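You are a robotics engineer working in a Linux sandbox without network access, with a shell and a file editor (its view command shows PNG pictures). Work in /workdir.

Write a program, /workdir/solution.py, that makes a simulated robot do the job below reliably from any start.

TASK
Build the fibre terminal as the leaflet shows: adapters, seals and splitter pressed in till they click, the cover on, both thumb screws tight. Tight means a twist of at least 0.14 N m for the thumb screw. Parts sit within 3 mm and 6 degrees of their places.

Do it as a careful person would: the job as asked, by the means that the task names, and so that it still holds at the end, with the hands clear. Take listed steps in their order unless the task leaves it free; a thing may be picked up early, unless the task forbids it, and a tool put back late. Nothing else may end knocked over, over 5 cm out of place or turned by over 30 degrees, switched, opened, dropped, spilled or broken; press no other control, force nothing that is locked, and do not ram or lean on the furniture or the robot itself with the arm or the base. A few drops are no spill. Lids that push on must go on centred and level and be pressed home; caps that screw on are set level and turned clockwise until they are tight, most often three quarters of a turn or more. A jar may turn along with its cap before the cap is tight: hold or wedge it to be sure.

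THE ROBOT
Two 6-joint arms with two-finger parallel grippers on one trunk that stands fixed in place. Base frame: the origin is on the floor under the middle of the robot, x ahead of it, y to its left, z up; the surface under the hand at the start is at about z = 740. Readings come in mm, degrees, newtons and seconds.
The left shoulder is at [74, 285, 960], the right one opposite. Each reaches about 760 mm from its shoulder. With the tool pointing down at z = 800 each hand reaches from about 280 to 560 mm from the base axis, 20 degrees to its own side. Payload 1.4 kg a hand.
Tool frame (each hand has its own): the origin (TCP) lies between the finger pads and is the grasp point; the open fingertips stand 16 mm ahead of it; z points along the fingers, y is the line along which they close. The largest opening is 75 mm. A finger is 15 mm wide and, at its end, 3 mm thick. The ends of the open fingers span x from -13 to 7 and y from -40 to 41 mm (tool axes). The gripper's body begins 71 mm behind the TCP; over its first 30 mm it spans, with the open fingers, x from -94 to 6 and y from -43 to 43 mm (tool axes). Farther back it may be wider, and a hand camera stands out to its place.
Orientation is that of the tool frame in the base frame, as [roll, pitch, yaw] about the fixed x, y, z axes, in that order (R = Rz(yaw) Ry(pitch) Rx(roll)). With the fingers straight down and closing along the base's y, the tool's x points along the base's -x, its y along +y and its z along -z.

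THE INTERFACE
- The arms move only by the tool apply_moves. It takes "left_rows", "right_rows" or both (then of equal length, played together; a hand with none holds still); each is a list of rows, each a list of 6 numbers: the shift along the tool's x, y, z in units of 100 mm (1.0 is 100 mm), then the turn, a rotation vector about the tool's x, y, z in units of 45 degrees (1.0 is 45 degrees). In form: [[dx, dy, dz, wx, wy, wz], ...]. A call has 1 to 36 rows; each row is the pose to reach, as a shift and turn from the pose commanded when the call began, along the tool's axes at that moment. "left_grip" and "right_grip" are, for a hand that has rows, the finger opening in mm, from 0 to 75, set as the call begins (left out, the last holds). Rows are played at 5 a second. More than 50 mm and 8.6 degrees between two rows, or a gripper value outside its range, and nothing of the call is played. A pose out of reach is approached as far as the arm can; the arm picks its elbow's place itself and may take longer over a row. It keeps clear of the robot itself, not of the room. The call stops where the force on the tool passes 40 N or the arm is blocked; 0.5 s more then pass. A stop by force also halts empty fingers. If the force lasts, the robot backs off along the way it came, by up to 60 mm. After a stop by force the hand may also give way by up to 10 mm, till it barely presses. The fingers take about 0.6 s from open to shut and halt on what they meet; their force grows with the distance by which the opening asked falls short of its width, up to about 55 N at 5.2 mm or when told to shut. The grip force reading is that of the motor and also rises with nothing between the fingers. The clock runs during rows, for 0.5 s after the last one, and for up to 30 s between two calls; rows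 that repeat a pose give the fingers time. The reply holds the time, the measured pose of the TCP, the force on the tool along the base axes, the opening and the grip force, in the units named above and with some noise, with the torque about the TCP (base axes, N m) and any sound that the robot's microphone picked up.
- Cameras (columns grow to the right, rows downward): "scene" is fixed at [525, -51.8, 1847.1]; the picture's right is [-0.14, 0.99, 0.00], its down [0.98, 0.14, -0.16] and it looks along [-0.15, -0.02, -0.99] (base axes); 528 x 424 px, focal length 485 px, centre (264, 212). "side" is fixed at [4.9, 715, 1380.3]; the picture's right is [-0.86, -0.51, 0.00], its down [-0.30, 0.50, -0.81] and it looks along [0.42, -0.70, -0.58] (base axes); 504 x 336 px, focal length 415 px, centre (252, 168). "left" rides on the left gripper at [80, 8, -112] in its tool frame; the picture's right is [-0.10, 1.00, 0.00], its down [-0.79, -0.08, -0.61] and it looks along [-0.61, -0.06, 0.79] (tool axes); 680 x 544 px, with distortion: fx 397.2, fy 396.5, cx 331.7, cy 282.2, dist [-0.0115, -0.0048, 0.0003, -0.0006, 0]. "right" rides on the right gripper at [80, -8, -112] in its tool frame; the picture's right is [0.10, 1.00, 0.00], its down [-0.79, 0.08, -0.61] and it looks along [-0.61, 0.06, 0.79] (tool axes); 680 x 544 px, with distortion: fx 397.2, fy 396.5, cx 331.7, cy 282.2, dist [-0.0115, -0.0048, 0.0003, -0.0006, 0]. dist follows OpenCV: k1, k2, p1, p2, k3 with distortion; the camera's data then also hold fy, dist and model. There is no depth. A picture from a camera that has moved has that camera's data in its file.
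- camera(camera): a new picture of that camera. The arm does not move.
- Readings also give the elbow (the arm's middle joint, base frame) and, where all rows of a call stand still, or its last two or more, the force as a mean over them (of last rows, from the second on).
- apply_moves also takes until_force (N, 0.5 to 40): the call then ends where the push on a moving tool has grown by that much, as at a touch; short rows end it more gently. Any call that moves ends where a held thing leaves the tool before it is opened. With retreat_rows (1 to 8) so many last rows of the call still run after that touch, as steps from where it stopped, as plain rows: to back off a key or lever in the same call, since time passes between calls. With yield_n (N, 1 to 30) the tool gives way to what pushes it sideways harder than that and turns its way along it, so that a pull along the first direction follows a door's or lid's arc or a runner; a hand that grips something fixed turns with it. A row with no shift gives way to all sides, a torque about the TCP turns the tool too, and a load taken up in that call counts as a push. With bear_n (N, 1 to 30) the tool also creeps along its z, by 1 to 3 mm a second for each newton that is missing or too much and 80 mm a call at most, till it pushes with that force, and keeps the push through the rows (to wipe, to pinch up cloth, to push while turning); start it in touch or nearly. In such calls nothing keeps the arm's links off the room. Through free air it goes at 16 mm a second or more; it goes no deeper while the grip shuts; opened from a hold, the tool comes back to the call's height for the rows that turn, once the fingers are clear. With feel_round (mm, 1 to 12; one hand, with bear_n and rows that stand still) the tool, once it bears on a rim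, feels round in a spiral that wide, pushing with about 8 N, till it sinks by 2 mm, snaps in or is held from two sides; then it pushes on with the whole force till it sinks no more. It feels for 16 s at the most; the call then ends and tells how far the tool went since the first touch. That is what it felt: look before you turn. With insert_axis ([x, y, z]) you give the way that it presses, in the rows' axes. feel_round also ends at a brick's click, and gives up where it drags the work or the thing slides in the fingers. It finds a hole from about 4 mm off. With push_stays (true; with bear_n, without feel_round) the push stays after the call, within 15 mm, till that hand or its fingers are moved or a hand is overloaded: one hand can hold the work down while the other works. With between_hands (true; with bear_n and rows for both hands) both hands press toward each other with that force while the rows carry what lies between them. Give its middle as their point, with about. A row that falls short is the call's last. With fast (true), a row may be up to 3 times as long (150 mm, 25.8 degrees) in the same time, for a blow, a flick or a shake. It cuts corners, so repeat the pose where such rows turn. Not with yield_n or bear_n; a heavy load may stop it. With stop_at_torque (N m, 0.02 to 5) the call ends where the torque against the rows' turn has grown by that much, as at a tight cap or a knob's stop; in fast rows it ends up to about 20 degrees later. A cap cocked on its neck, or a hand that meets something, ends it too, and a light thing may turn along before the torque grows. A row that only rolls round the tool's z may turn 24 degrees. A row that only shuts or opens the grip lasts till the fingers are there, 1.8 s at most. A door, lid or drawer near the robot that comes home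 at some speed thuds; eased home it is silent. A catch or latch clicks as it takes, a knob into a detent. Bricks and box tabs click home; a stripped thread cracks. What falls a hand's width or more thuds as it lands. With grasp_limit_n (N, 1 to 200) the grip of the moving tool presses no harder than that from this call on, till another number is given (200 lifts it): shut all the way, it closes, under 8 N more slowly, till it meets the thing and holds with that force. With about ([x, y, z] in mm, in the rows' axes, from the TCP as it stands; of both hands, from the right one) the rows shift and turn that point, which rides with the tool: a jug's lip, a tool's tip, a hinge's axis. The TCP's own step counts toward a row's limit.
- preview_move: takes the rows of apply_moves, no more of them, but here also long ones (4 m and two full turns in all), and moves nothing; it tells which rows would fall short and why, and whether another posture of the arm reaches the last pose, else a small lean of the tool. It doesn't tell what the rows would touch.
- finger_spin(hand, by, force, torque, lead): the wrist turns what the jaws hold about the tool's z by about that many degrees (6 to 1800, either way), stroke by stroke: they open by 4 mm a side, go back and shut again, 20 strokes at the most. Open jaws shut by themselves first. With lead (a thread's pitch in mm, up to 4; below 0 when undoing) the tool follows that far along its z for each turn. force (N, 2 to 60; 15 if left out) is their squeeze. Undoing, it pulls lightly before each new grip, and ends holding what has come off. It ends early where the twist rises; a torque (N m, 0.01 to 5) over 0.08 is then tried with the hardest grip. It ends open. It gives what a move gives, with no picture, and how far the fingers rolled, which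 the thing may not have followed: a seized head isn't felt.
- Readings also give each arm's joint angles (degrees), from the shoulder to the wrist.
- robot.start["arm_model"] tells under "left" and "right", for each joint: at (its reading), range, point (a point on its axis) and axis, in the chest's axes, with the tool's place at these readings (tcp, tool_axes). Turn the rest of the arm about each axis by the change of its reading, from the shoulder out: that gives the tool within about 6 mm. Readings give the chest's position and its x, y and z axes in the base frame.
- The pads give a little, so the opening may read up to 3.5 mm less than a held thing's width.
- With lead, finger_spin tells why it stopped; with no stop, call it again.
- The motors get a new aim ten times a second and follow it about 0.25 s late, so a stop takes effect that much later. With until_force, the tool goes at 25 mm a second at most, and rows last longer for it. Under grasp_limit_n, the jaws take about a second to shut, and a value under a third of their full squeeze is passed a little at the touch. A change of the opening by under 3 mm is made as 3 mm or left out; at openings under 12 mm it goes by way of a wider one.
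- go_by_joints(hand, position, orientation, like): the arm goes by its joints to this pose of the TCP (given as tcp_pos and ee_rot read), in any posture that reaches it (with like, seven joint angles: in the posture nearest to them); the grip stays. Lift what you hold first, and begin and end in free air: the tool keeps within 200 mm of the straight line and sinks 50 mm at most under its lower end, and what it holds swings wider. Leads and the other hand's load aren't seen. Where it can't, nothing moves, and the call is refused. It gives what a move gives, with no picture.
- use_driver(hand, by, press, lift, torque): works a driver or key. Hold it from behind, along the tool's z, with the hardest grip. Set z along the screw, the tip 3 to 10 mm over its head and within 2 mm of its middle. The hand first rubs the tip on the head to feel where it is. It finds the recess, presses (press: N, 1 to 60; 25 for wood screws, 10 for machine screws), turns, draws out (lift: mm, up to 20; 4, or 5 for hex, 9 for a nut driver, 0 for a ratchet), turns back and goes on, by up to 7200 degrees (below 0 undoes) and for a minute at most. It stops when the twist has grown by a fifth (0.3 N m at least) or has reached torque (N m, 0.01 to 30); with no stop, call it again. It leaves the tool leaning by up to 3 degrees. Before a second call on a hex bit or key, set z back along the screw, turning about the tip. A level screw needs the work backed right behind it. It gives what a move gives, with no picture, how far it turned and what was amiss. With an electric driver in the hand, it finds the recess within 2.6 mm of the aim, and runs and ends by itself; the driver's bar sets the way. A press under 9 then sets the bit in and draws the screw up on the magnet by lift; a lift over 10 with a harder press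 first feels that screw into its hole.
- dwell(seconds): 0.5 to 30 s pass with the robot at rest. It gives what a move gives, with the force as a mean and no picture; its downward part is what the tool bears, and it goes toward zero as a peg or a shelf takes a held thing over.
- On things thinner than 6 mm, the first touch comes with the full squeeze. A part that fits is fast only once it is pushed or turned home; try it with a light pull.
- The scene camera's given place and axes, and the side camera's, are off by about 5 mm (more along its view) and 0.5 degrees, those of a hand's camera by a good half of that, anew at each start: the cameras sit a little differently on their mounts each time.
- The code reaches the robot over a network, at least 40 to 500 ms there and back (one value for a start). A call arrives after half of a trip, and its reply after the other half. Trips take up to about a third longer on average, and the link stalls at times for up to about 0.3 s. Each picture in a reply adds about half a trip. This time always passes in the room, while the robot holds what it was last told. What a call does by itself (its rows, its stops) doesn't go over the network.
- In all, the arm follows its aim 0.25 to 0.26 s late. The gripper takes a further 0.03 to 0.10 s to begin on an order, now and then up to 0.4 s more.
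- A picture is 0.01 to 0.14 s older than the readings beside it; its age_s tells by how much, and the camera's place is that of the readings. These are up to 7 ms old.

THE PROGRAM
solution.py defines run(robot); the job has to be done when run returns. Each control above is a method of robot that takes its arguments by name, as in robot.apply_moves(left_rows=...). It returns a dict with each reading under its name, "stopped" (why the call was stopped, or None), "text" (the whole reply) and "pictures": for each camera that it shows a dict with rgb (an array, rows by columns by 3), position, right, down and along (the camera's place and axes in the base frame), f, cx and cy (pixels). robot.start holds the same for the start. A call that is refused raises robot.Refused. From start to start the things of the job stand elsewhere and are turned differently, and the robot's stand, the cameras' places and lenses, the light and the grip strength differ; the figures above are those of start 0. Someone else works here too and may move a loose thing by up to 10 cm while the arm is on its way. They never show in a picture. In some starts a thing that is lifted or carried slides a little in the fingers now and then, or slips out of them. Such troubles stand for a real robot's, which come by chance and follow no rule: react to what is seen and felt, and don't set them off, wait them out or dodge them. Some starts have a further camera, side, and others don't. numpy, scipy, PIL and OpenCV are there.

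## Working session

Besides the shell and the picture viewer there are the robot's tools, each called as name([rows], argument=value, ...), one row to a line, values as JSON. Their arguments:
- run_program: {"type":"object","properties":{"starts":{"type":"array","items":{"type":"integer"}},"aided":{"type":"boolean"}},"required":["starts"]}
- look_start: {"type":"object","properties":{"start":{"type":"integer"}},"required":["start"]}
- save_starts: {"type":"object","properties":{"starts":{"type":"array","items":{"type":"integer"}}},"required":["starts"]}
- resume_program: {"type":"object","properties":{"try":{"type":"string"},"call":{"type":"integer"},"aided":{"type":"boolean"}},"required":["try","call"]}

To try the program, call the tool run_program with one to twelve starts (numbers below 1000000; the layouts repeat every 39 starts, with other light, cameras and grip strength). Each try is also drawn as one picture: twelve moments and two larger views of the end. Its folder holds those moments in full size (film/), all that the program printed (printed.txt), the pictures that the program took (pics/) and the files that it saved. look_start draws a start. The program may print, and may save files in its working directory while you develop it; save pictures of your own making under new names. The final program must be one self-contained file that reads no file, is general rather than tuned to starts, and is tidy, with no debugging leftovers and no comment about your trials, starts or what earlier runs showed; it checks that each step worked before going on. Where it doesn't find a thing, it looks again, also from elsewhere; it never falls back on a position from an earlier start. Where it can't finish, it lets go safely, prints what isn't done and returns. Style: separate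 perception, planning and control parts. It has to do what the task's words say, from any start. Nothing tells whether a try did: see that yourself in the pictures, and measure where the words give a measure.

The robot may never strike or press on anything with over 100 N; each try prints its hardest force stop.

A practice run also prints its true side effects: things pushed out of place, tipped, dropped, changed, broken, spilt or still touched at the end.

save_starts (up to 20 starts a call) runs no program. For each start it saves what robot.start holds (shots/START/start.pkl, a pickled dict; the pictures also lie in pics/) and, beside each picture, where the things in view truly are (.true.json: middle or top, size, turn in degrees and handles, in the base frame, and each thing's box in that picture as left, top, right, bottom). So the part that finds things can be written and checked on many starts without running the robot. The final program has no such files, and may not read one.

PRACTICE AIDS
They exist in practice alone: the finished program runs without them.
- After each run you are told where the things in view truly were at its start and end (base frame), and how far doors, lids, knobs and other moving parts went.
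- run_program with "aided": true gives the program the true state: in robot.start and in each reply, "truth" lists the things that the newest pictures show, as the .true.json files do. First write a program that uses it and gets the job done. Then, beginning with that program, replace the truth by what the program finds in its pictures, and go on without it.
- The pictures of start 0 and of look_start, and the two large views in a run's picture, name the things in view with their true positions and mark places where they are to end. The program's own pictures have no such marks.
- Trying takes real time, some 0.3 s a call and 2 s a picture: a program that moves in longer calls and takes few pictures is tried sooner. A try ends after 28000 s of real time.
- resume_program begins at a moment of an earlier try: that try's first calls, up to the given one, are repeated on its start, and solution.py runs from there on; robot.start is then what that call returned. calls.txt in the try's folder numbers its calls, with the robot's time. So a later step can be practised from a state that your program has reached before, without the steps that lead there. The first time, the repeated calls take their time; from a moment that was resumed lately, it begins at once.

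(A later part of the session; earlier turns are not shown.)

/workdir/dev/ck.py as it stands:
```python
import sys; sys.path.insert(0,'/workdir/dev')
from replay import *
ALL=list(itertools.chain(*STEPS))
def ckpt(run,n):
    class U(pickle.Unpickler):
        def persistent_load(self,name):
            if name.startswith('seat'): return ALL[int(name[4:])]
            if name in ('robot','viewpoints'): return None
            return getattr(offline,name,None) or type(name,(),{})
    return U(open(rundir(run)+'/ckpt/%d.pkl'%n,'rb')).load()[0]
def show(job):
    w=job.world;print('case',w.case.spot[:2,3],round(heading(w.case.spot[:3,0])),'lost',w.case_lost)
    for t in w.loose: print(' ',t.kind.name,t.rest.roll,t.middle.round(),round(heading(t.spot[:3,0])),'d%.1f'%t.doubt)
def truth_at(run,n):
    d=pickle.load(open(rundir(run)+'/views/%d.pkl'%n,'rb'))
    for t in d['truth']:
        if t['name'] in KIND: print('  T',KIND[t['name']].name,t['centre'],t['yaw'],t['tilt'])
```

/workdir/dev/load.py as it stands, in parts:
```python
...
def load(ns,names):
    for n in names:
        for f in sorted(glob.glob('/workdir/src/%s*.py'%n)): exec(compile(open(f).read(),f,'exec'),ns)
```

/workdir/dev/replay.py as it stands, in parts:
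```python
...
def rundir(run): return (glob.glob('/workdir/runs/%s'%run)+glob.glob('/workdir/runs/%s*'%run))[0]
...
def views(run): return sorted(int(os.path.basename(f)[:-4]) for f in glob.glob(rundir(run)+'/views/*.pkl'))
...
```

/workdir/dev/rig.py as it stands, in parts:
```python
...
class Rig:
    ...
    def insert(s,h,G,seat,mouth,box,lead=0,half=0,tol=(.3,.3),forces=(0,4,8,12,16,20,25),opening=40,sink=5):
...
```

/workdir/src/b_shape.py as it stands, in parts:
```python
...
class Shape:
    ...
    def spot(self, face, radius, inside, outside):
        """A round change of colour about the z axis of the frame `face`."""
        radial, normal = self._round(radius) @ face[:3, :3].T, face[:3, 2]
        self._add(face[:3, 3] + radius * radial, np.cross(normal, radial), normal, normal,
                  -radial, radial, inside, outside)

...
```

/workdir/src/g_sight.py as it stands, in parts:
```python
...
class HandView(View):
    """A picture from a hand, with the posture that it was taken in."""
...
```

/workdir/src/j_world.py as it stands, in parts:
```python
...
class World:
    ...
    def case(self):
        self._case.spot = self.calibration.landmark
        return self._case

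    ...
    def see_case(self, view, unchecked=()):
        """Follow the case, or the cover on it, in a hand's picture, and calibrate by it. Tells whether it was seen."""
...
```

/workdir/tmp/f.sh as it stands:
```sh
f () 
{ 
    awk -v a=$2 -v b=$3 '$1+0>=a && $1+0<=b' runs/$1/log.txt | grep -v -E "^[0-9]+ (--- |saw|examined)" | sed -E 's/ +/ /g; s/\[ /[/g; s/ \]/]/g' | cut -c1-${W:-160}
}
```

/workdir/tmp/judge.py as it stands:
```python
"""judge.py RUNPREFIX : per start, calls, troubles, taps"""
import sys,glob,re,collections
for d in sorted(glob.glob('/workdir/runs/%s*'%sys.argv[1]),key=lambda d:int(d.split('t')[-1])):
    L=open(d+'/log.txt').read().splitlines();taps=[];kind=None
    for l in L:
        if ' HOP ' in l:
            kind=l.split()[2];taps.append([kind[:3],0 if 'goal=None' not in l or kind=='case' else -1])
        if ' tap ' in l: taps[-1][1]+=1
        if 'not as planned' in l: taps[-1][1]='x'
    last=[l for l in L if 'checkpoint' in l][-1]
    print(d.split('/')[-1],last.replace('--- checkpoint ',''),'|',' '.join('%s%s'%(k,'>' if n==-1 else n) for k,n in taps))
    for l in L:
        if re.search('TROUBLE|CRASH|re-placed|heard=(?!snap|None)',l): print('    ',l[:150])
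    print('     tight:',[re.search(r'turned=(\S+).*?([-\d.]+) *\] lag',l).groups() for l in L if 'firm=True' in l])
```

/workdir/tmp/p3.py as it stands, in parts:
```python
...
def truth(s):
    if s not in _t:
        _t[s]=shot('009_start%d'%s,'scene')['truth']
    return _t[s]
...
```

```bash
cd /workdir && cat > tmp/b8.py <<'E'
import sys; sys.path.insert(0,'/workdir/dev')
from ck import *
for run in sys.argv[1:]:
    job=ckpt(run,3);w=job.world;out=[];t0=time.process_time()
    def tr(*a,**k):
        if a[0]=='case': out.append('%.2f/%d'%(k['quality'],k['n']))
        elif 're-pl' in a[0]: out.append('RE')
    offline.trace=tr
    for n in views(run)[:14]:
        d=pickle.load(open(rundir(run)+'/views/%d.pkl'%n,'rb'));p=d['picture'];p['rgb']=cv2.imdecode(p['png'],1)
        v=HandView(p,w.calibration,d['hand'],d['joints'],d['mount'],d['width'])
        if not w.see_case(v): out.append('NO')
    t=[t for t in truth(int(run.split('t')[-1])) if t['name']=='terminal case'][0]
    print(run,' '.join(out),w.case.spot[:2,3]-t['centre'][:2],'%.0fs'%(time.process_time()-t0),flush=True)
E
export OMP_NUM_THREADS=1; (python tmp/b8.py 033_start1 033_start5 033_start9 & python tmp/b8.py 033_start12 033_start18 033_start25; wait); grep -h "^[0-9]* case" runs/033_start25/log.txt | head -14 | awk '{printf "%s/%s ",$4,$5}'
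```

```text
033_start1 0.91/839 0.90/801 0.88/827 0.89/829 0.86/680 0.89/676 0.91/770 0.87/787 0.85/605 0.82/629 0.84/719 0.82/728 0.90/557 0.84/799 [-2.03  0.46] 2s
033_start12 0.91/826 0.87/708 0.87/595 0.88/648 0.89/826 0.83/620 0.86/733 0.91/840 0.91/689 0.86/697 0.89/825 0.87/795 0.90/679 0.86/717 [-2.39  0.14] 2s
033_start18 0.92/831 0.88/643 0.91/759 0.90/824 0.89/761 0.89/727 0.86/673 0.90/809 0.88/677 0.91/604 0.90/782 0.84/722 0.87/762 0.89/819 [-4.25 -1.57] 2s
033_start5 0.87/793 0.87/756 0.87/703 0.87/724 0.90/821 0.90/791 0.86/767 0.90/854 0.88/727 0.89/798 0.90/820 0.91/828 0.89/770 0.89/809 [ 0.87 -1.47] 2s
033_start9 0.86/784 0.86/617 0.88/848 0.87/704 0.85/762 0.87/723 0.84/826 0.86/789 0.93/572 0.88/801 0.88/695 0.88/684 0.89/649 0.85/736 [0.16 1.45] 3s
033_start25 0.90/853 0.31/718 NO 0.42/738 NO 0.89/786 0.87/755 0.87/660 0.89/723 0.91/807 0.91/776 0.89/816 0.90/810 0.88/821 0.88/809 0.89/840 [1.34 1.91] 3s
quality=0.9/n=853 quality=0.89/n=786 quality=0.87/n=755 quality=0.87/n=660 quality=0.89/n=723 quality=0.91/n=807 quality=0.91/n=776 quality=0.89/n=817 quality=0.9/n=810 quality=0.88/n=821 quality=0.88/n=809 quality=0.89/n=840 quality=0.91/n=200 quality=0.9/n=153 
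```

run_program(starts=[5,18,25,2,3,6], aided=true)

```text
start 5: the program ran to its end; ended at 1731 s after 1133 calls; force stops 0; side effects: none; picture: runs/034_start5/film.png
truly, at the start (base frame, mm): terminal case middle [602.0, 91.0, 758.0], turned -4.0 degrees; slack spool middle [738.0, -209.0, 749.0], turned -132.0 degrees; desiccant capsule middle [436.0, -270.0, 749.0], turned -142.0 degrees; splice deck middle [459.0, 331.0, 746.0], turned -83.0 degrees; terminal cover middle [633.0, 295.0, 757.0], turned -36.0 degrees; flanged adapter middle [416.0, 165.0, 745.0], turned 17.0 degrees; flanged adapter middle [491.0, -233.0, 745.0], turned -141.0 degrees; flanged adapter middle [492.0, -303.0, 745.0], turned 25.0 degrees; flanged adapter middle [496.0, -353.0, 745.0], turned -155.0 degrees; cable seal middle [491.0, -178.0, 746.0], turned -123.0 degrees; cable seal middle [383.0, 98.0, 746.0], turned 8.0 degrees; splitter cassette middle [428.0, -70.0, 748.0], turned -67.0 degrees; thumb screw middle [496.0, -38.0, 750.0], turned 81.0 degrees; thumb screw middle [509.0, -112.0, 750.0], turned 140.0 degrees; screw holder middle [430.0, 60.0, 749.0], turned -90.0 degrees
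truly, at the end (base frame, mm): terminal case middle [457.0, -94.0, 758.0], turned -76.0 degrees; slack spool middle [438.0, -74.0, 753.0], turned -104.0 degrees; desiccant capsule middle [452.0, -130.0, 753.0], turned 157.0 degrees; splice deck middle [458.0, -93.0, 769.0], turned 104.0 degrees; terminal cover middle [458.0, -94.0, 787.0], turned -76.0 degrees; flanged adapter middle [407.0, -162.0, 772.0], turned 104.0 degrees; flanged adapter middle [399.0, -127.0, 772.0], turned -76.0 degrees; flanged adapter middle [381.0, -57.0, 772.0], turned 104.0 degrees; flanged adapter middle [390.0, -92.0, 772.0], turned -76.0 degrees; cable seal middle [538.0, -135.0, 768.0], turned 104.0 degrees; cable seal middle [509.0, -19.0, 768.0], turned -76.0 degrees; splitter cassette middle [492.0, -85.0, 752.0], turned 104.0 degrees; thumb screw middle [441.0, -28.0, 783.0], turned -43.0 degrees; thumb screw middle [474.0, -159.0, 783.0], turned 151.0 degrees; blue test plug middle [487.0, 782.0, 745.0], turned -180.0 degrees
The terminal is built.

start 18: the program ran to its end; ended at 1488 s after 891 calls; force stops 0; side effects: none; picture: runs/034_start18/film.png
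truly, at the start (base frame, mm): terminal case middle [429.0, -33.0, 758.0], turned -91.0 degrees; slack spool middle [393.0, -191.0, 749.0], turned -84.0 degrees; desiccant capsule middle [333.0, -343.0, 749.0], turned 85.0 degrees; splice deck middle [289.0, 241.0, 746.0], turned -87.0 degrees; terminal cover middle [443.0, 231.0, 757.0], turned -85.0 degrees; flanged adapter middle [457.0, -438.0, 745.0], turned -145.0 degrees; flanged adapter middle [495.0, -295.0, 745.0], turned 130.0 degrees; flanged adapter middle [321.0, -441.0, 745.0], turned -115.0 degrees; flanged adapter middle [247.0, -291.0, 745.0], turned 109.0 degrees; cable seal middle [547.0, -62.0, 746.0], turned -118.0 degrees; cable seal middle [252.0, -232.0, 746.0], turned 143.0 degrees; splitter cassette middle [497.0, -207.0, 748.0], turned 61.0 degrees; thumb screw middle [319.0, -164.0, 754.0], turned 164.0 degrees; thumb screw middle [255.0, 48.0, 750.0], turned 141.0 degrees; screw holder middle [309.0, -145.0, 749.0], turned -110.0 degrees; leaflet middle [735.0, -63.0, 873.0], turned -79.0 degrees
truly, at the end (base frame, mm): terminal case middle [422.0, -35.0, 758.0], turned -90.0 degrees; slack spool middle [408.0, -11.0, 753.0], turned -39.0 degrees; desiccant capsule middle [408.0, -69.0, 753.0], turned 24.0 degrees; splice deck middle [422.0, -35.0, 769.0], turned -90.0 degrees; terminal cover middle [422.0, -35.0, 787.0], turned -91.0 degrees; flanged adapter middle [357.0, -53.0, 772.0], turned -91.0 degrees; flanged adapter middle [357.0, -17.0, 772.0], turned -90.0 degrees; flanged adapter middle [357.0, 19.0, 772.0], turned -90.0 degrees; flanged adapter middle [357.0, -89.0, 772.0], turned -91.0 degrees; cable seal middle [491.0, 24.0, 768.0], turned 89.0 degrees; cable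 seal middle [490.0, -96.0, 768.0], turned -90.0 degrees; splitter cassette middle [458.0, -36.0, 752.0], turned 89.0 degrees; thumb screw middle [421.0, -103.0, 783.0], turned 158.0 degrees; thumb screw middle [422.0, 33.0, 783.0], turned -53.0 degrees; blue test plug middle [337.0, 682.0, 745.0], turned -180.0 degrees; red test plug middle [265.0, 682.0, 745.0], turned -180.0 degrees
The terminal is built.

start 25: the program ran to its end; ended at 1958 s after 1131 calls; force stops 0; side effects: none; picture: runs/034_start25/film.png
truly, at the start (base frame, mm): terminal case middle [620.0, -26.0, 758.0], turned -90.0 degrees; slack spool middle [635.0, -458.0, 749.0], turned 155.0 degrees; desiccant capsule middle [586.0, -257.0, 749.0], turned -114.0 degrees; splice deck middle [477.0, 161.0, 746.0], turned 82.0 degrees; terminal cover middle [716.0, 241.0, 757.0], turned 80.0 degrees; flanged adapter middle [611.0, -335.0, 745.0], turned 165.0 degrees; flanged adapter middle [474.0, -122.0, 745.0], turned 76.0 degrees; flanged adapter middle [650.0, -219.0, 745.0], turned 34.0 degrees; flanged adapter middle [401.0, -128.0, 745.0], turned 64.0 degrees; cable seal middle [485.0, -293.0, 746.0], turned 54.0 degrees; cable seal middle [412.0, -181.0, 746.0], turned 89.0 degrees; splitter cassette middle [501.0, -344.0, 748.0], turned 178.0 degrees; thumb screw middle [522.0, 309.0, 750.0], turned -129.0 degrees; thumb screw middle [424.0, -377.0, 750.0], turned 75.0 degrees; screw holder middle [430.0, -40.0, 749.0], turned -90.0 degrees
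truly, at the end (base frame, mm): terminal case middle [476.0, -325.0, 758.0], turned -90.0 degrees; slack spool middle [462.0, -301.0, 753.0], turned 110.0 degrees; desiccant capsule middle [463.0, -359.0, 753.0], turned 156.0 degrees; splice deck middle [477.0, -325.0, 769.0], turned 90.0 degrees; terminal cover middle [477.0, -324.0, 787.0], turned 91.0 degrees; flanged adapter middle [411.0, -343.0, 772.0], turned 90.0 degrees; flanged adapter middle [411.0, -307.0, 772.0], turned -90.0 degrees; flanged adapter middle [412.0, -379.0, 772.0], turned -90.0 degrees; flanged adapter middle [411.0, -271.0, 772.0], turned -90.0 degrees; cable seal middle [544.0, -264.0, 768.0], turned 90.0 degrees; cable seal middle [545.0, -384.0, 768.0], turned -90.0 degrees; splitter cassette middle [512.0, -324.0, 752.0], turned 90.0 degrees; thumb screw middle [477.0, -393.0, 783.0], turned 113.0 degrees; thumb screw middle [476.0, -257.0, 783.0], turned -2.0 degrees; blue test plug middle [487.0, 682.0, 745.0], turned -180.0 degrees; orange test plug middle [559.0, 682.0, 745.0], turned -180.0 degrees
The terminal is built.

start 2: the program ran to its end; ended at 613 s after 403 calls; force stops 0; side effects: none; picture: runs/034_start2/film.png
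truly, at the start (base frame, mm): terminal case middle [568.0, 54.0, 758.0], turned -69.0 degrees; slack spool middle [335.0, -401.0, 749.0], turned -74.0 degrees; desiccant capsule middle [308.0, -214.0, 749.0], turned -144.0 degrees; splice deck middle [386.0, 316.0, 746.0], turned 68.0 degrees; terminal cover middle [552.0, 316.0, 757.0], turned -179.0 degrees; flanged adapter middle [399.0, 9.0, 745.0], turned 161.0 degrees; flanged adapter middle [549.0, -294.0, 745.0], turned 148.0 degrees; flanged adapter middle [542.0, -238.0, 745.0], turned 62.0 degrees; flanged adapter middle [311.0, -149.0, 745.0], turned -28.0 degrees; cable seal middle [375.0, 60.0, 746.0], turned -125.0 degrees; cable seal middle [593.0, -140.0, 746.0], turned -123.0 degrees; splitter cassette middle [461.0, -147.0, 748.0], turned -61.0 degrees; thumb screw middle [400.0, -51.0, 750.0], turned -20.0 degrees; thumb screw middle [399.0, -183.0, 750.0], turned 117.0 degrees; screw holder middle [330.0, 10.0, 749.0], turned -90.0 degrees
truly, at the end (base frame, mm): terminal case middle [568.0, 54.0, 758.0], turned -69.0 degrees; slack spool middle [371.0, -132.0, 749.0], turned -44.0 degrees; desiccant capsule middle [308.0, -214.0, 749.0], turned -144.0 degrees; splice deck middle [386.0, 316.0, 746.0], turned 68.0 degrees; terminal cover middle [552.0, 316.0, 757.0], turned -179.0 degrees; flanged adapter middle [488.0, 82.0, 772.0], turned 110.0 degrees; flanged adapter middle [549.0, -294.0, 745.0], turned 148.0 degrees; flanged adapter middle [514.0, 15.0, 772.0], turned -70.0 degrees; flanged adapter middle [501.0, 48.0, 772.0], turned -70.0 degrees; cable seal middle [375.0, 60.0, 746.0], turned -125.0 degrees; cable seal middle [593.0, -140.0, 746.0], turned -123.0 degrees;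 splitter cassette middle [461.0, -147.0, 748.0], turned -61.0 degrees; thumb screw middle [400.0, -51.0, 750.0], turned -20.0 degrees; thumb screw middle [399.0, -183.0, 750.0], turned 117.0 degrees
Giving up: there is no way to bring the adapter to its seat.
Not done: fit a adapter, fit a seal, fit a seal, fit a capsule, fit a spool, fit a splitter, fit a deck, fit a cover, fit a screw, fit a screw, tighten a screw, tighten a screw

start 3: the program ran to its end; ended at 988 s after 705 calls; force stops 0; side effects: none; picture: runs/034_start3/film.png
truly, at the start (base frame, mm): terminal case middle [481.0, 90.0, 758.0], turned 81.0 degrees; slack spool middle [659.0, -356.0, 749.0], turned 42.0 degrees; desiccant capsule middle [316.0, -305.0, 749.0], turned 21.0 degrees; splice deck middle [345.0, 443.0, 746.0], turned 99.0 degrees; terminal cover middle [525.0, 329.0, 757.0], turned -93.0 degrees; flanged adapter middle [297.0, 147.0, 745.0], turned 110.0 degrees; flanged adapter middle [627.0, -40.0, 745.0], turned -175.0 degrees; flanged adapter middle [615.0, -187.0, 745.0], turned 86.0 degrees; flanged adapter middle [469.0, -224.0, 745.0], turned 44.0 degrees; cable seal middle [621.0, 32.0, 746.0], turned -35.0 degrees; cable seal middle [514.0, -176.0, 746.0], turned -55.0 degrees; splitter cassette middle [476.0, -325.0, 748.0], turned 160.0 degrees; thumb screw middle [397.0, -70.0, 750.0], turned 93.0 degrees; thumb screw middle [366.0, 262.0, 750.0], turned -172.0 degrees; screw holder middle [330.0, 60.0, 749.0], turned -90.0 degrees
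truly, at the end (base frame, mm): terminal case middle [377.0, -103.0, 758.0], turned 60.0 degrees; slack spool middle [377.0, -132.0, 753.0], turned 103.0 degrees; desiccant capsule middle [406.0, -81.0, 753.0], turned 81.0 degrees; splice deck middle [377.0, -103.0, 769.0], turned 61.0 degrees; terminal cover middle [375.0, -103.0, 787.0], turned 60.0 degrees; flanged adapter middle [407.0, -183.0, 772.0], turned 60.0 degrees; flanged adapter middle [442.0, -120.0, 772.0], turned -120.0 degrees; flanged adapter middle [424.0, -151.0, 772.0], turned -119.0 degrees; flanged adapter middle [460.0, -89.0, 772.0], turned 60.0 degrees; cable seal middle [288.0, -122.0, 768.0], turned -119.0 degrees; cable seal middle [347.0, -17.0, 768.0], turned -120.0 degrees; splitter cassette middle [346.0, -86.0, 752.0], turned -119.0 degrees; thumb screw middle [345.0, -172.0, 789.0], turned -168.0 degrees; thumb screw middle [410.0, -44.0, 788.0], turned -30.0 degrees; screw holder middle [330.0, 60.0, 749.0], turned -90.0 degrees
Giving up: there is no way to bring the screw to its seat.
Not done: fit a screw, tighten a screw, tighten a screw

start 6: the program ran to its end; ended at 1684 s after 1044 calls; force stops 0; side effects: none; picture: runs/034_start6/film.png
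truly, at the start (base frame, mm): terminal case middle [569.0, 3.0, 758.0], turned -98.0 degrees; slack spool middle [436.0, -238.0, 749.0], turned 128.0 degrees; desiccant capsule middle [445.0, -71.0, 749.0], turned -87.0 degrees; splice deck middle [354.0, 214.0, 746.0], turned -91.0 degrees; terminal cover middle [477.0, 352.0, 757.0], turned -96.0 degrees; flanged adapter middle [438.0, -427.0, 745.0], turned -134.0 degrees; flanged adapter middle [510.0, -386.0, 745.0], turned 37.0 degrees; flanged adapter middle [438.0, -135.0, 745.0], turned -19.0 degrees; flanged adapter middle [429.0, -180.0, 745.0], turned 86.0 degrees; cable seal middle [563.0, -398.0, 746.0], turned 167.0 degrees; cable seal middle [688.0, -221.0, 746.0], turned -90.0 degrees; splitter cassette middle [373.0, -315.0, 748.0], turned -138.0 degrees; thumb screw middle [374.0, 45.0, 750.0], turned 72.0 degrees; thumb screw middle [540.0, -219.0, 750.0], turned 175.0 degrees; screw holder middle [380.0, -40.0, 749.0], turned -90.0 degrees
truly, at the end (base frame, mm): terminal case middle [399.0, -281.0, 758.0], turned -90.0 degrees; slack spool middle [385.0, -257.0, 753.0], turned 172.0 degrees; desiccant capsule middle [385.0, -315.0, 753.0], turned 109.0 degrees; splice deck middle [398.0, -282.0, 769.0], turned -90.0 degrees; terminal cover middle [399.0, -281.0, 787.0], turned -90.0 degrees; flanged adapter middle [334.0, -335.0, 772.0], turned 90.0 degrees; flanged adapter middle [334.0, -299.0, 772.0], turned -90.0 degrees; flanged adapter middle [334.0, -227.0, 772.0], turned 90.0 degrees; flanged adapter middle [334.0, -263.0, 772.0], turned -90.0 degrees; cable seal middle [468.0, -341.0, 768.0], turned 90.0 degrees; cable seal middle [467.0, -221.0, 768.0], turned -90.0 degrees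; splitter cassette middle [435.0, -281.0, 752.0], turned 90.0 degrees; thumb screw middle [399.0, -213.0, 783.0], turned -10.0 degrees; thumb screw middle [399.0, -349.0, 783.0], turned 123.0 degrees
The terminal is built.
```

```bash
cd /workdir; python tmp/judge.py 034 | cut -c1-330; . tmp/f.sh; grep -E "HOP|case places|TROUBLE|not as|PHASE" runs/034_start2/log.txt | sed -E 's/ +/ /g' | cut -c1-150 | head -24
```

```text
034_start2 398 t=606.6 real=564.05 cpu=90.13 mb=513 | spo> cas0 cas0 cas0 cas0 ada2 ada8 ada> ada3
     65 TROUBLE the case is not where it was
     81 TROUBLE the case is not where it was
     99 TROUBLE the case is not where it was
     117 TROUBLE the case is not where it was
     360 TROUBLE there is no way to bring the adapter to its seat
     365 TROUBLE there is no way to bring the adapter to its seat
     370 TROUBLE there is no way to bring the adapter to its seat
     375 TROUBLE there is no way to bring the adapter to its seat
     380 TROUBLE there is no way to bring the adapter to its seat
     385 TROUBLE there is no way to bring the adapter to its seat
     390 TROUBLE there is no way to bring the adapter to its seat
     395 TROUBLE there is no way to bring the adapter to its seat
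     tight: []
034_start3 700 t=981.5 real=926.27 cpu=98.81 mb=405 | scr> cas0 adax ada1 ada> ada2 ada> ada1 ada1 sea> sea1 sea> sea1 cap1 spo> spo1 spl1 dec1 cov1 scr1 scr> scr1
     650 case re-placed
     650 TROUBLE the screw does not show in its seat
     667 TROUBLE there is no way to bring the screw to its seat
     672 TROUBLE there is no way to bring the screw to its seat
     677 TROUBLE there is no way to bring the screw to its seat
     682 TROUBLE there is no way to bring the screw to its seat
     687 TROUBLE there is no way to bring the screw to its seat
     692 TROUBLE there is no way to bring the screw to its seat
     697 TROUBLE there is no way to bring the screw to its seat
     tight: []
034_start5 1128 t=1723.1 real=1777.38 cpu=88.76 mb=504 | splx scr> sea> scr> casx spl> cas0 ada1 ada2 ada1 ada> ada2 sea3 sea> sea6 cap2 spo> spo1 spl1 dec1 covx cov> cov1 scr1 scr> scr2
     tight: [('2235.0', '0.29'), ('2235.0', '0.29')]
034_start6 1039 t=1675.8 real=1719.03 cpu=93.44 mb=485 | ada> spo> spl> cas0 adax ada1 ada2 ada1 ada1 sea> sea3 sea> sea> sea2 cap1 spo1 spl1 dec> dec1 cov> cov1 scr> scr1 scr> scr1
     tight: [('2235.0', '0.29'), ('2235.0', '0.29')]
034_start18 886 t=1478.2 real=1581.44 cpu=61.02 mb=405 | ada1 ada1 ada1 ada1 sea> sea2 sea> sea3 cap3 spo1 spl2 dec2 cov1 scr1 scr> scr3
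     449 case re-placed
     453 case re-placed
     tight: [('2235.0', '0.33'), ('2235.0', '0.31')]
034_start25 1126 t=1948.7 real=1945.6 cpu=97.31 mb=445 | spl> scr> sea> cas0 ada1 ada1 ada3 ada> ada2 sea> sea1 sea> sea> sea1 cap4 spox spox spox spox spo0 spo1 spl1 dec> dec1 cov> cov4 scr1 scr> scr3
     521 TROUBLE the right arm stopped short: stopped in row 9 (right hand): the arm was blocked; the commanded pose is now the measured one
     532 case re-placed
     544 case re-placed
     tight: [('2190.0', '0.28'), ('2235.0', '0.28')]
0 === PHASE get_bearings
33 === PHASE look_round
39 === PHASE place_case
39 case places n=3132 present=inf best=23.45
39 HOP spool right cost=3.27 at=[ 335.6 -400.08 749.82] rolls=[0 0] tilt=0.0 askew=False goal=None to=[ 370. -130.]
54 HOP case right cost=3.3 at=[570.93 54.19 760. ] rolls=[0 0] tilt=45.0 askew=False goal=0 to=[ 400. -320.]
65 TROUBLE the case is not where it was
72 HOP case right cost=3.31 at=[572.32 54.01 760. ] rolls=[0 0] tilt=45.0 askew=False goal=0 to=[ 400. -320.]
81 TROUBLE the case is not where it was
88 HOP case right cost=3.22 at=[570.49 54.53 760. ] rolls=[0 0] tilt=45.0 askew=False goal=0 to=[ 400. -320.]
99 TROUBLE the case is not where it was
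106 HOP case right cost=3.28 at=[571.66 54.45 760. ] rolls=[0 0] tilt=45.0 askew=False goal=0 to=[ 400. -320.]
117 TROUBLE the case is not where it was
120 === PHASE assemble
124 HOP adapter left cost=0.46 at=[402.12 10.83 744.16] rolls=[0 0] tilt=12.0 askew=False goal=0 to=[490.8 82.2]
169 HOP adapter left cost=2.03 at=[ 313.32 -147.32 743.84] rolls=[0 0] tilt=12.0 askew=False goal=0 to=[502.33 46.97]
284 HOP adapter right cost=5.65 at=[ 544.81 -236.74 744.36] rolls=[0 0] tilt=12.0 askew=False goal=None to=[440. -70.]
304 HOP adapter left cost=2.01 at=[441.89 -70.86 744.21] rolls=[0 0] tilt=24.0 askew=False goal=0 to=[516.53 14.4 ]
360 TROUBLE there is no way to bring the adapter to its seat
365 TROUBLE there is no way to bring the adapter to its seat
370 TROUBLE there is no way to bring the adapter to its seat
375 TROUBLE there is no way to bring the adapter to its seat
380 TROUBLE there is no way to bring the adapter to its seat
385 TROUBLE there is no way to bring the adapter to its seat
```

```bash
cd /workdir; ls; wc -l src/*; df -h /workdir | tail -1; ls runs
```

```text
build.py
dev
pics
runs
shots
solution.py
src
src_old
start0
tmp
tools_common.py
   118 src/a_geometry.py
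   153 src/b_shape.py
   198 src/c_edges.py
   314 src/d_things.py
    69 src/e_kinematics.py
   130 src/f_calibration.py
    82 src/g_sight.py
   142 src/h_arm.py
   135 src/i_chart.py
   178 src/j_world.py
    96 src/k_grasps.py
    74 src/l_terrain.py
   325 src/m_planner.py
   383 src/n_hand.py
   234 src/o_job.py
    93 src/z_dev.py
  2724 total
/dev/vda        252G  5.4G   76G   7% /
002_start1
004_start0
005_start0
006_start0
007_start0
008_start0
008_start1
008_start2
009_start1
009_start12
009_start18
009_start19
009_start30
009_start33
010_start0
010_start12
011_start12
012_start12
013_start12
014_start1
014_start14
015_start1
015_start14
016_start14
017_start14
018_start1
018_start14
019_start1
019_start14
020_start1
021_start1
021_start12
022_start12
023_start0
023_start12
024_start12
025_start12
026_start12
027_start12
028_start12
029_start12
030_start0
030_start1
030_start12
030_start18
031_start0
031_start1
031_start12
031_start18
032_start0
033_start1
033_start12
033_start18
033_start25
033_start5
033_start9
034_start18
034_start2
034_start25
034_start3
034_start5
034_start6
```

```bash
cd /workdir; cat src/o_job.py
```

```text
# =============================================================================
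# The job
# =============================================================================


class GiveUp(Exception):
    """A step has failed too often."""


class Job:
    """Decides what is to be done next, and picks up the pieces when it goes wrong."""

    def __init__(self, robot):
        self.robot, self.world = robot, World(Calibration())
        self.hands = {name: Hand(robot, name, self.world) for name in SIDES}
        self.tight = []

    def use(self, name):
        """This hand, with the other one out of its way."""
        for hand in self.hands.values():
            if hand.name != name:
                hand.park()
        return self.hands[name]

    def persist(self, step, failures=8, rounds=40):
        """Repeat a step till it tells that nothing of it is left to do."""
        for _ in range(rounds):
            checkpoint(self)  # DEV
            try:
                if self.world.case_lost:
                    self.survey()
                if step():
                    return
            except (Trouble, self.robot.Refused) as trouble:
                trace("TROUBLE", str(trouble))  # DEV
                self.recover()
                failures -= 1
                if not failures:
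                    raise GiveUp(trouble) from None
        raise GiveUp("a step did not come to an end")

    def recover(self):
        """Get both hands clear and empty, and their commands known again."""
        for hand in self.hands.values():
            for _ in range(0 if hand.parked else 3):
                try:
                    self._free(hand)
                    break
                except (Trouble, self.robot.Refused) as trouble:
                    trace("TROUBLE in recovery", str(trouble))  # DEV
                    print(f"The {hand.name} hand is not free yet: {trouble}.")

    def _free(self, hand):
        arm, load = hand.arm, hand.load
        if load and arm.width < max(load.grasp.width - 6, 1.2):
            self.world.case_lost |= load.kind is CASE
            self.world.last_lost, hand.load, load = arm.pose[:2, 3], None, None
        if not load:
            arm.grip(min(arm.width + FINGER_ROOM, 75))
        hand.rise(np.clip(TABLE + 110 - arm.pose[2, 3], 0, 70))
        arm.jump(arm.read)
        self.world.calibration.loosen((3, 3, 2))
        if load:
            middle = carry(arm.pose, load.points.mean(0))
            thing = self.world.case if load.kind is CASE else Thing(load.kind, load.grasp.start, shift(*middle))
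            way = Planner(self.world, thing).place_to_leave(hand.name, load.grasp)
            if way is None:
                raise Trouble(f"there is no room to set the {load.kind.name} down")
            hand.put(*way)

    def get_bearings(self):
        """Find the case and the table from above, then learn each arm's errors from looks at the case."""
        for hand in self.hands.values():
            hand.arm.jump(hand.home)
            hand.parked = True
        views = [View(reply["pictures"]["scene"]) for reply in (self.robot.camera(camera="scene"), self.robot.start)]
        self.world.overlook(views)
        self.world.chart_table(views)
        for name in SIDES:
            self.persist(lambda: self._calibrate(self.use(name)))
        self.world.chart_table(views)

    def _calibrate(self, hand):
        hand.viewpoints.unused[:] = True
        seen = 0
        for pose in hand.viewpoints.of_case(self.world, 7):
            hand.fly(pose, 75)
            seen += hand.look()[1]
        if seen < 4:
            self.world.case_lost = True
            raise Trouble("the case is not where it was")
        return True

    def look_at(self, interest):
        """Look from where most of what is of interest among the viewpoints' points shows. Returns those that did."""
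        offers = {name: hand.viewpoints.best(self.world, interest) for name, hand in self.hands.items()}
        name = max(offers, key=lambda name: offers[name][0] * (1 if self.hands[name].parked else 3))
        hand, (_, index, shown) = self.use(name), offers[name]
        hand.viewpoints.unused[index] = False
        hand.fly(hand.viewpoints.poses[index], 75)
        self.world.take_in(hand.look()[0])
        return shown

    def inspect(self, points):
        """Look over the table under and round these points."""
        unseen = grown(footprint(points), 25)[cells(Viewpoints.POINTS)]
        enough = 0.1 * unseen.sum()
        for _ in range(3):
            if unseen.sum() > enough:
                unseen &= ~self.look_at(unseen.astype(float))

    def survey(self, kinds=()):
        """Look round, first where something was last lost, till the case and all things of these kinds are found."""
        world, points = self.world, Viewpoints.POINTS
        interest = (Terrain(world).height[cells(points)] < TABLE + 70).astype(float)
        if world.last_lost is not None:
            interest *= 1 + 30 * np.exp(-np.sum((points[:, :2] - world.last_lost) ** 2, 1) / 2 / 80 ** 2)
        for hand in self.hands.values():
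            hand.viewpoints.unused[:] = True
        for _ in range(30):
            if not world.case_lost and all(world.missing(kind) <= 0 for kind in kinds):
                return True
            unknown = grown(world.specks & ~grown(Terrain(world).taken, 30), 14)[cells(points)]
            interest[self.look_at(interest * (1 + 30 * unknown))] *= 0.1
        return False

    def carry_out(self, hop, seats=None):
        """Make one hop. Tells whether the thing was moved. Where a large thing is to go can't be seen past it."""
        trace("HOP", hop.thing.kind.name, hop.hand, cost=hop.cost, at=hop.thing.middle, rolls=(hop.grasp.start.roll, hop.grasp.end.roll), tilt=-np.degrees(np.arcsin(hop.grasp.take[2, 0])), askew=hop.grasp.askew, goal=hop.goal, to=hop.spot[:2, 3])  # DEV
        kind, seat = hop.thing.kind, seats[hop.goal] if seats and hop.goal is not None else None
        place = inverse(self.world.case.spot) @ hop.spot
        if kind.pattern and not seat:
            self.inspect(carry(hop.spot, kind.points))
            if hop.thing not in self.world.things or not has_room(self.world, kind, hop.grasp.end, hop.spot):
                trace("not as planned")  # DEV
                return False
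        hand = self.use(hop.hand)
        if not hand.pick(hop):
            trace("not as planned")  # DEV
            return False
        if seat:
            Insertion(hand, seat, place).run()
        else:
            hand.put(hop.spot, hop.grasp.end, hop.grasp.give)
        return True

    def place_case(self):
        """Move the case to where both hands can work in it, after clearing that place."""
        world, spot, in_way = self.world, None, []

        def step():
            nonlocal spot, in_way
            in_way = [thing for thing in in_way if thing in world.loose]
            if spot is None or not (in_way or has_room(world, CASE, CASE.rests[0], spot)):
                spot, in_way = case_place(world)
            if spot is None:
                return True
            if in_way:
                barred = grown(footprint(carry(spot, CASE.points)), 10)
                hop = plan_hop(world, in_way[:1], seats_of(in_way[0].kind), spot, barred, later=True)
            else:
                hop = Planner(world, world.case).next_hop(spot[None])
            if hop is None:
                spot = None
                raise Trouble("there is no way to move the case")
            return self.carry_out(hop) and hop.goal is not None

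        with suppress(GiveUp):
            self.persist(step, failures=4)

    def fill(self, seats):
        """Bring one of a step's parts nearer to its seat. Tells whether all of them are home."""
        world, kind = self.world, seats[0].kind
        if world.proud:
            name, pose = pushing_plan(world, world.proud[0])
            self.use(name).push_home(world.proud[0], pose)
            if world.proud:
                raise Trouble(f"the {kind.name} does not go home")
            return False
        seats = [seat for seat in seats if seat not in world.filled]
        if not seats:
            return True
        if not world.of_kind(kind) and not self.survey([kind]):
            raise Trouble(f"a {kind.name} is not to be found")
        hop = plan_hop(world, world.of_kind(kind), seats, world.case.spot)
        if hop is None:
            self.inspect(world.of_kind(kind)[0].points)
            raise Trouble(f"there is no way to bring the {kind.name} to its seat")
        self.carry_out(hop, seats)
        return False

    def tighten(self, seat):
        if seat not in self.tight:
            name, yaws = screwing_plan(self.world, seat)
            trace("SCREW", name, yaws=yaws)  # DEV
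            Screwing(self.use(name), seat, yaws).run()
            self.tight.append(seat)
        return True

    def look_round(self):
        self.persist(lambda: self.survey(LOOSE_KINDS) or True)

    def assemble(self):
        for seats in STEPS:
            self.persist(lambda: self.fill(seats))
        for seat in seats_of(SCREW):
            self.persist(lambda: self.tighten(seat), failures=3)

    def withdraw(self):
        self.recover()
        for hand in self.hands.values():
            try:
                hand.park()
            except (Trouble, self.robot.Refused) as trouble:
                print(f"The {hand.name} hand is not back at its side: {trouble}.")

    def left_to_do(self):
        seats = [seat for seat in itertools.chain(*STEPS) if seat not in self.world.filled or seat in self.world.proud]
        return ([f"fit a {seat.kind.name}" for seat in seats]
                + ["tighten a screw" for seat in seats_of(SCREW) if seat not in self.tight])


def run(robot):
    return dev_run(robot)  # DEV
    job = Job(robot)
    try:
        job.get_bearings()
        job.look_round()
        job.place_case()
        job.assemble()
    except GiveUp as reason:
        print(f"Giving up: {reason}.")
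    job.withdraw()
    print("Not done: " + ", ".join(job.left_to_do()) if job.left_to_do() else "The terminal is built.")
```

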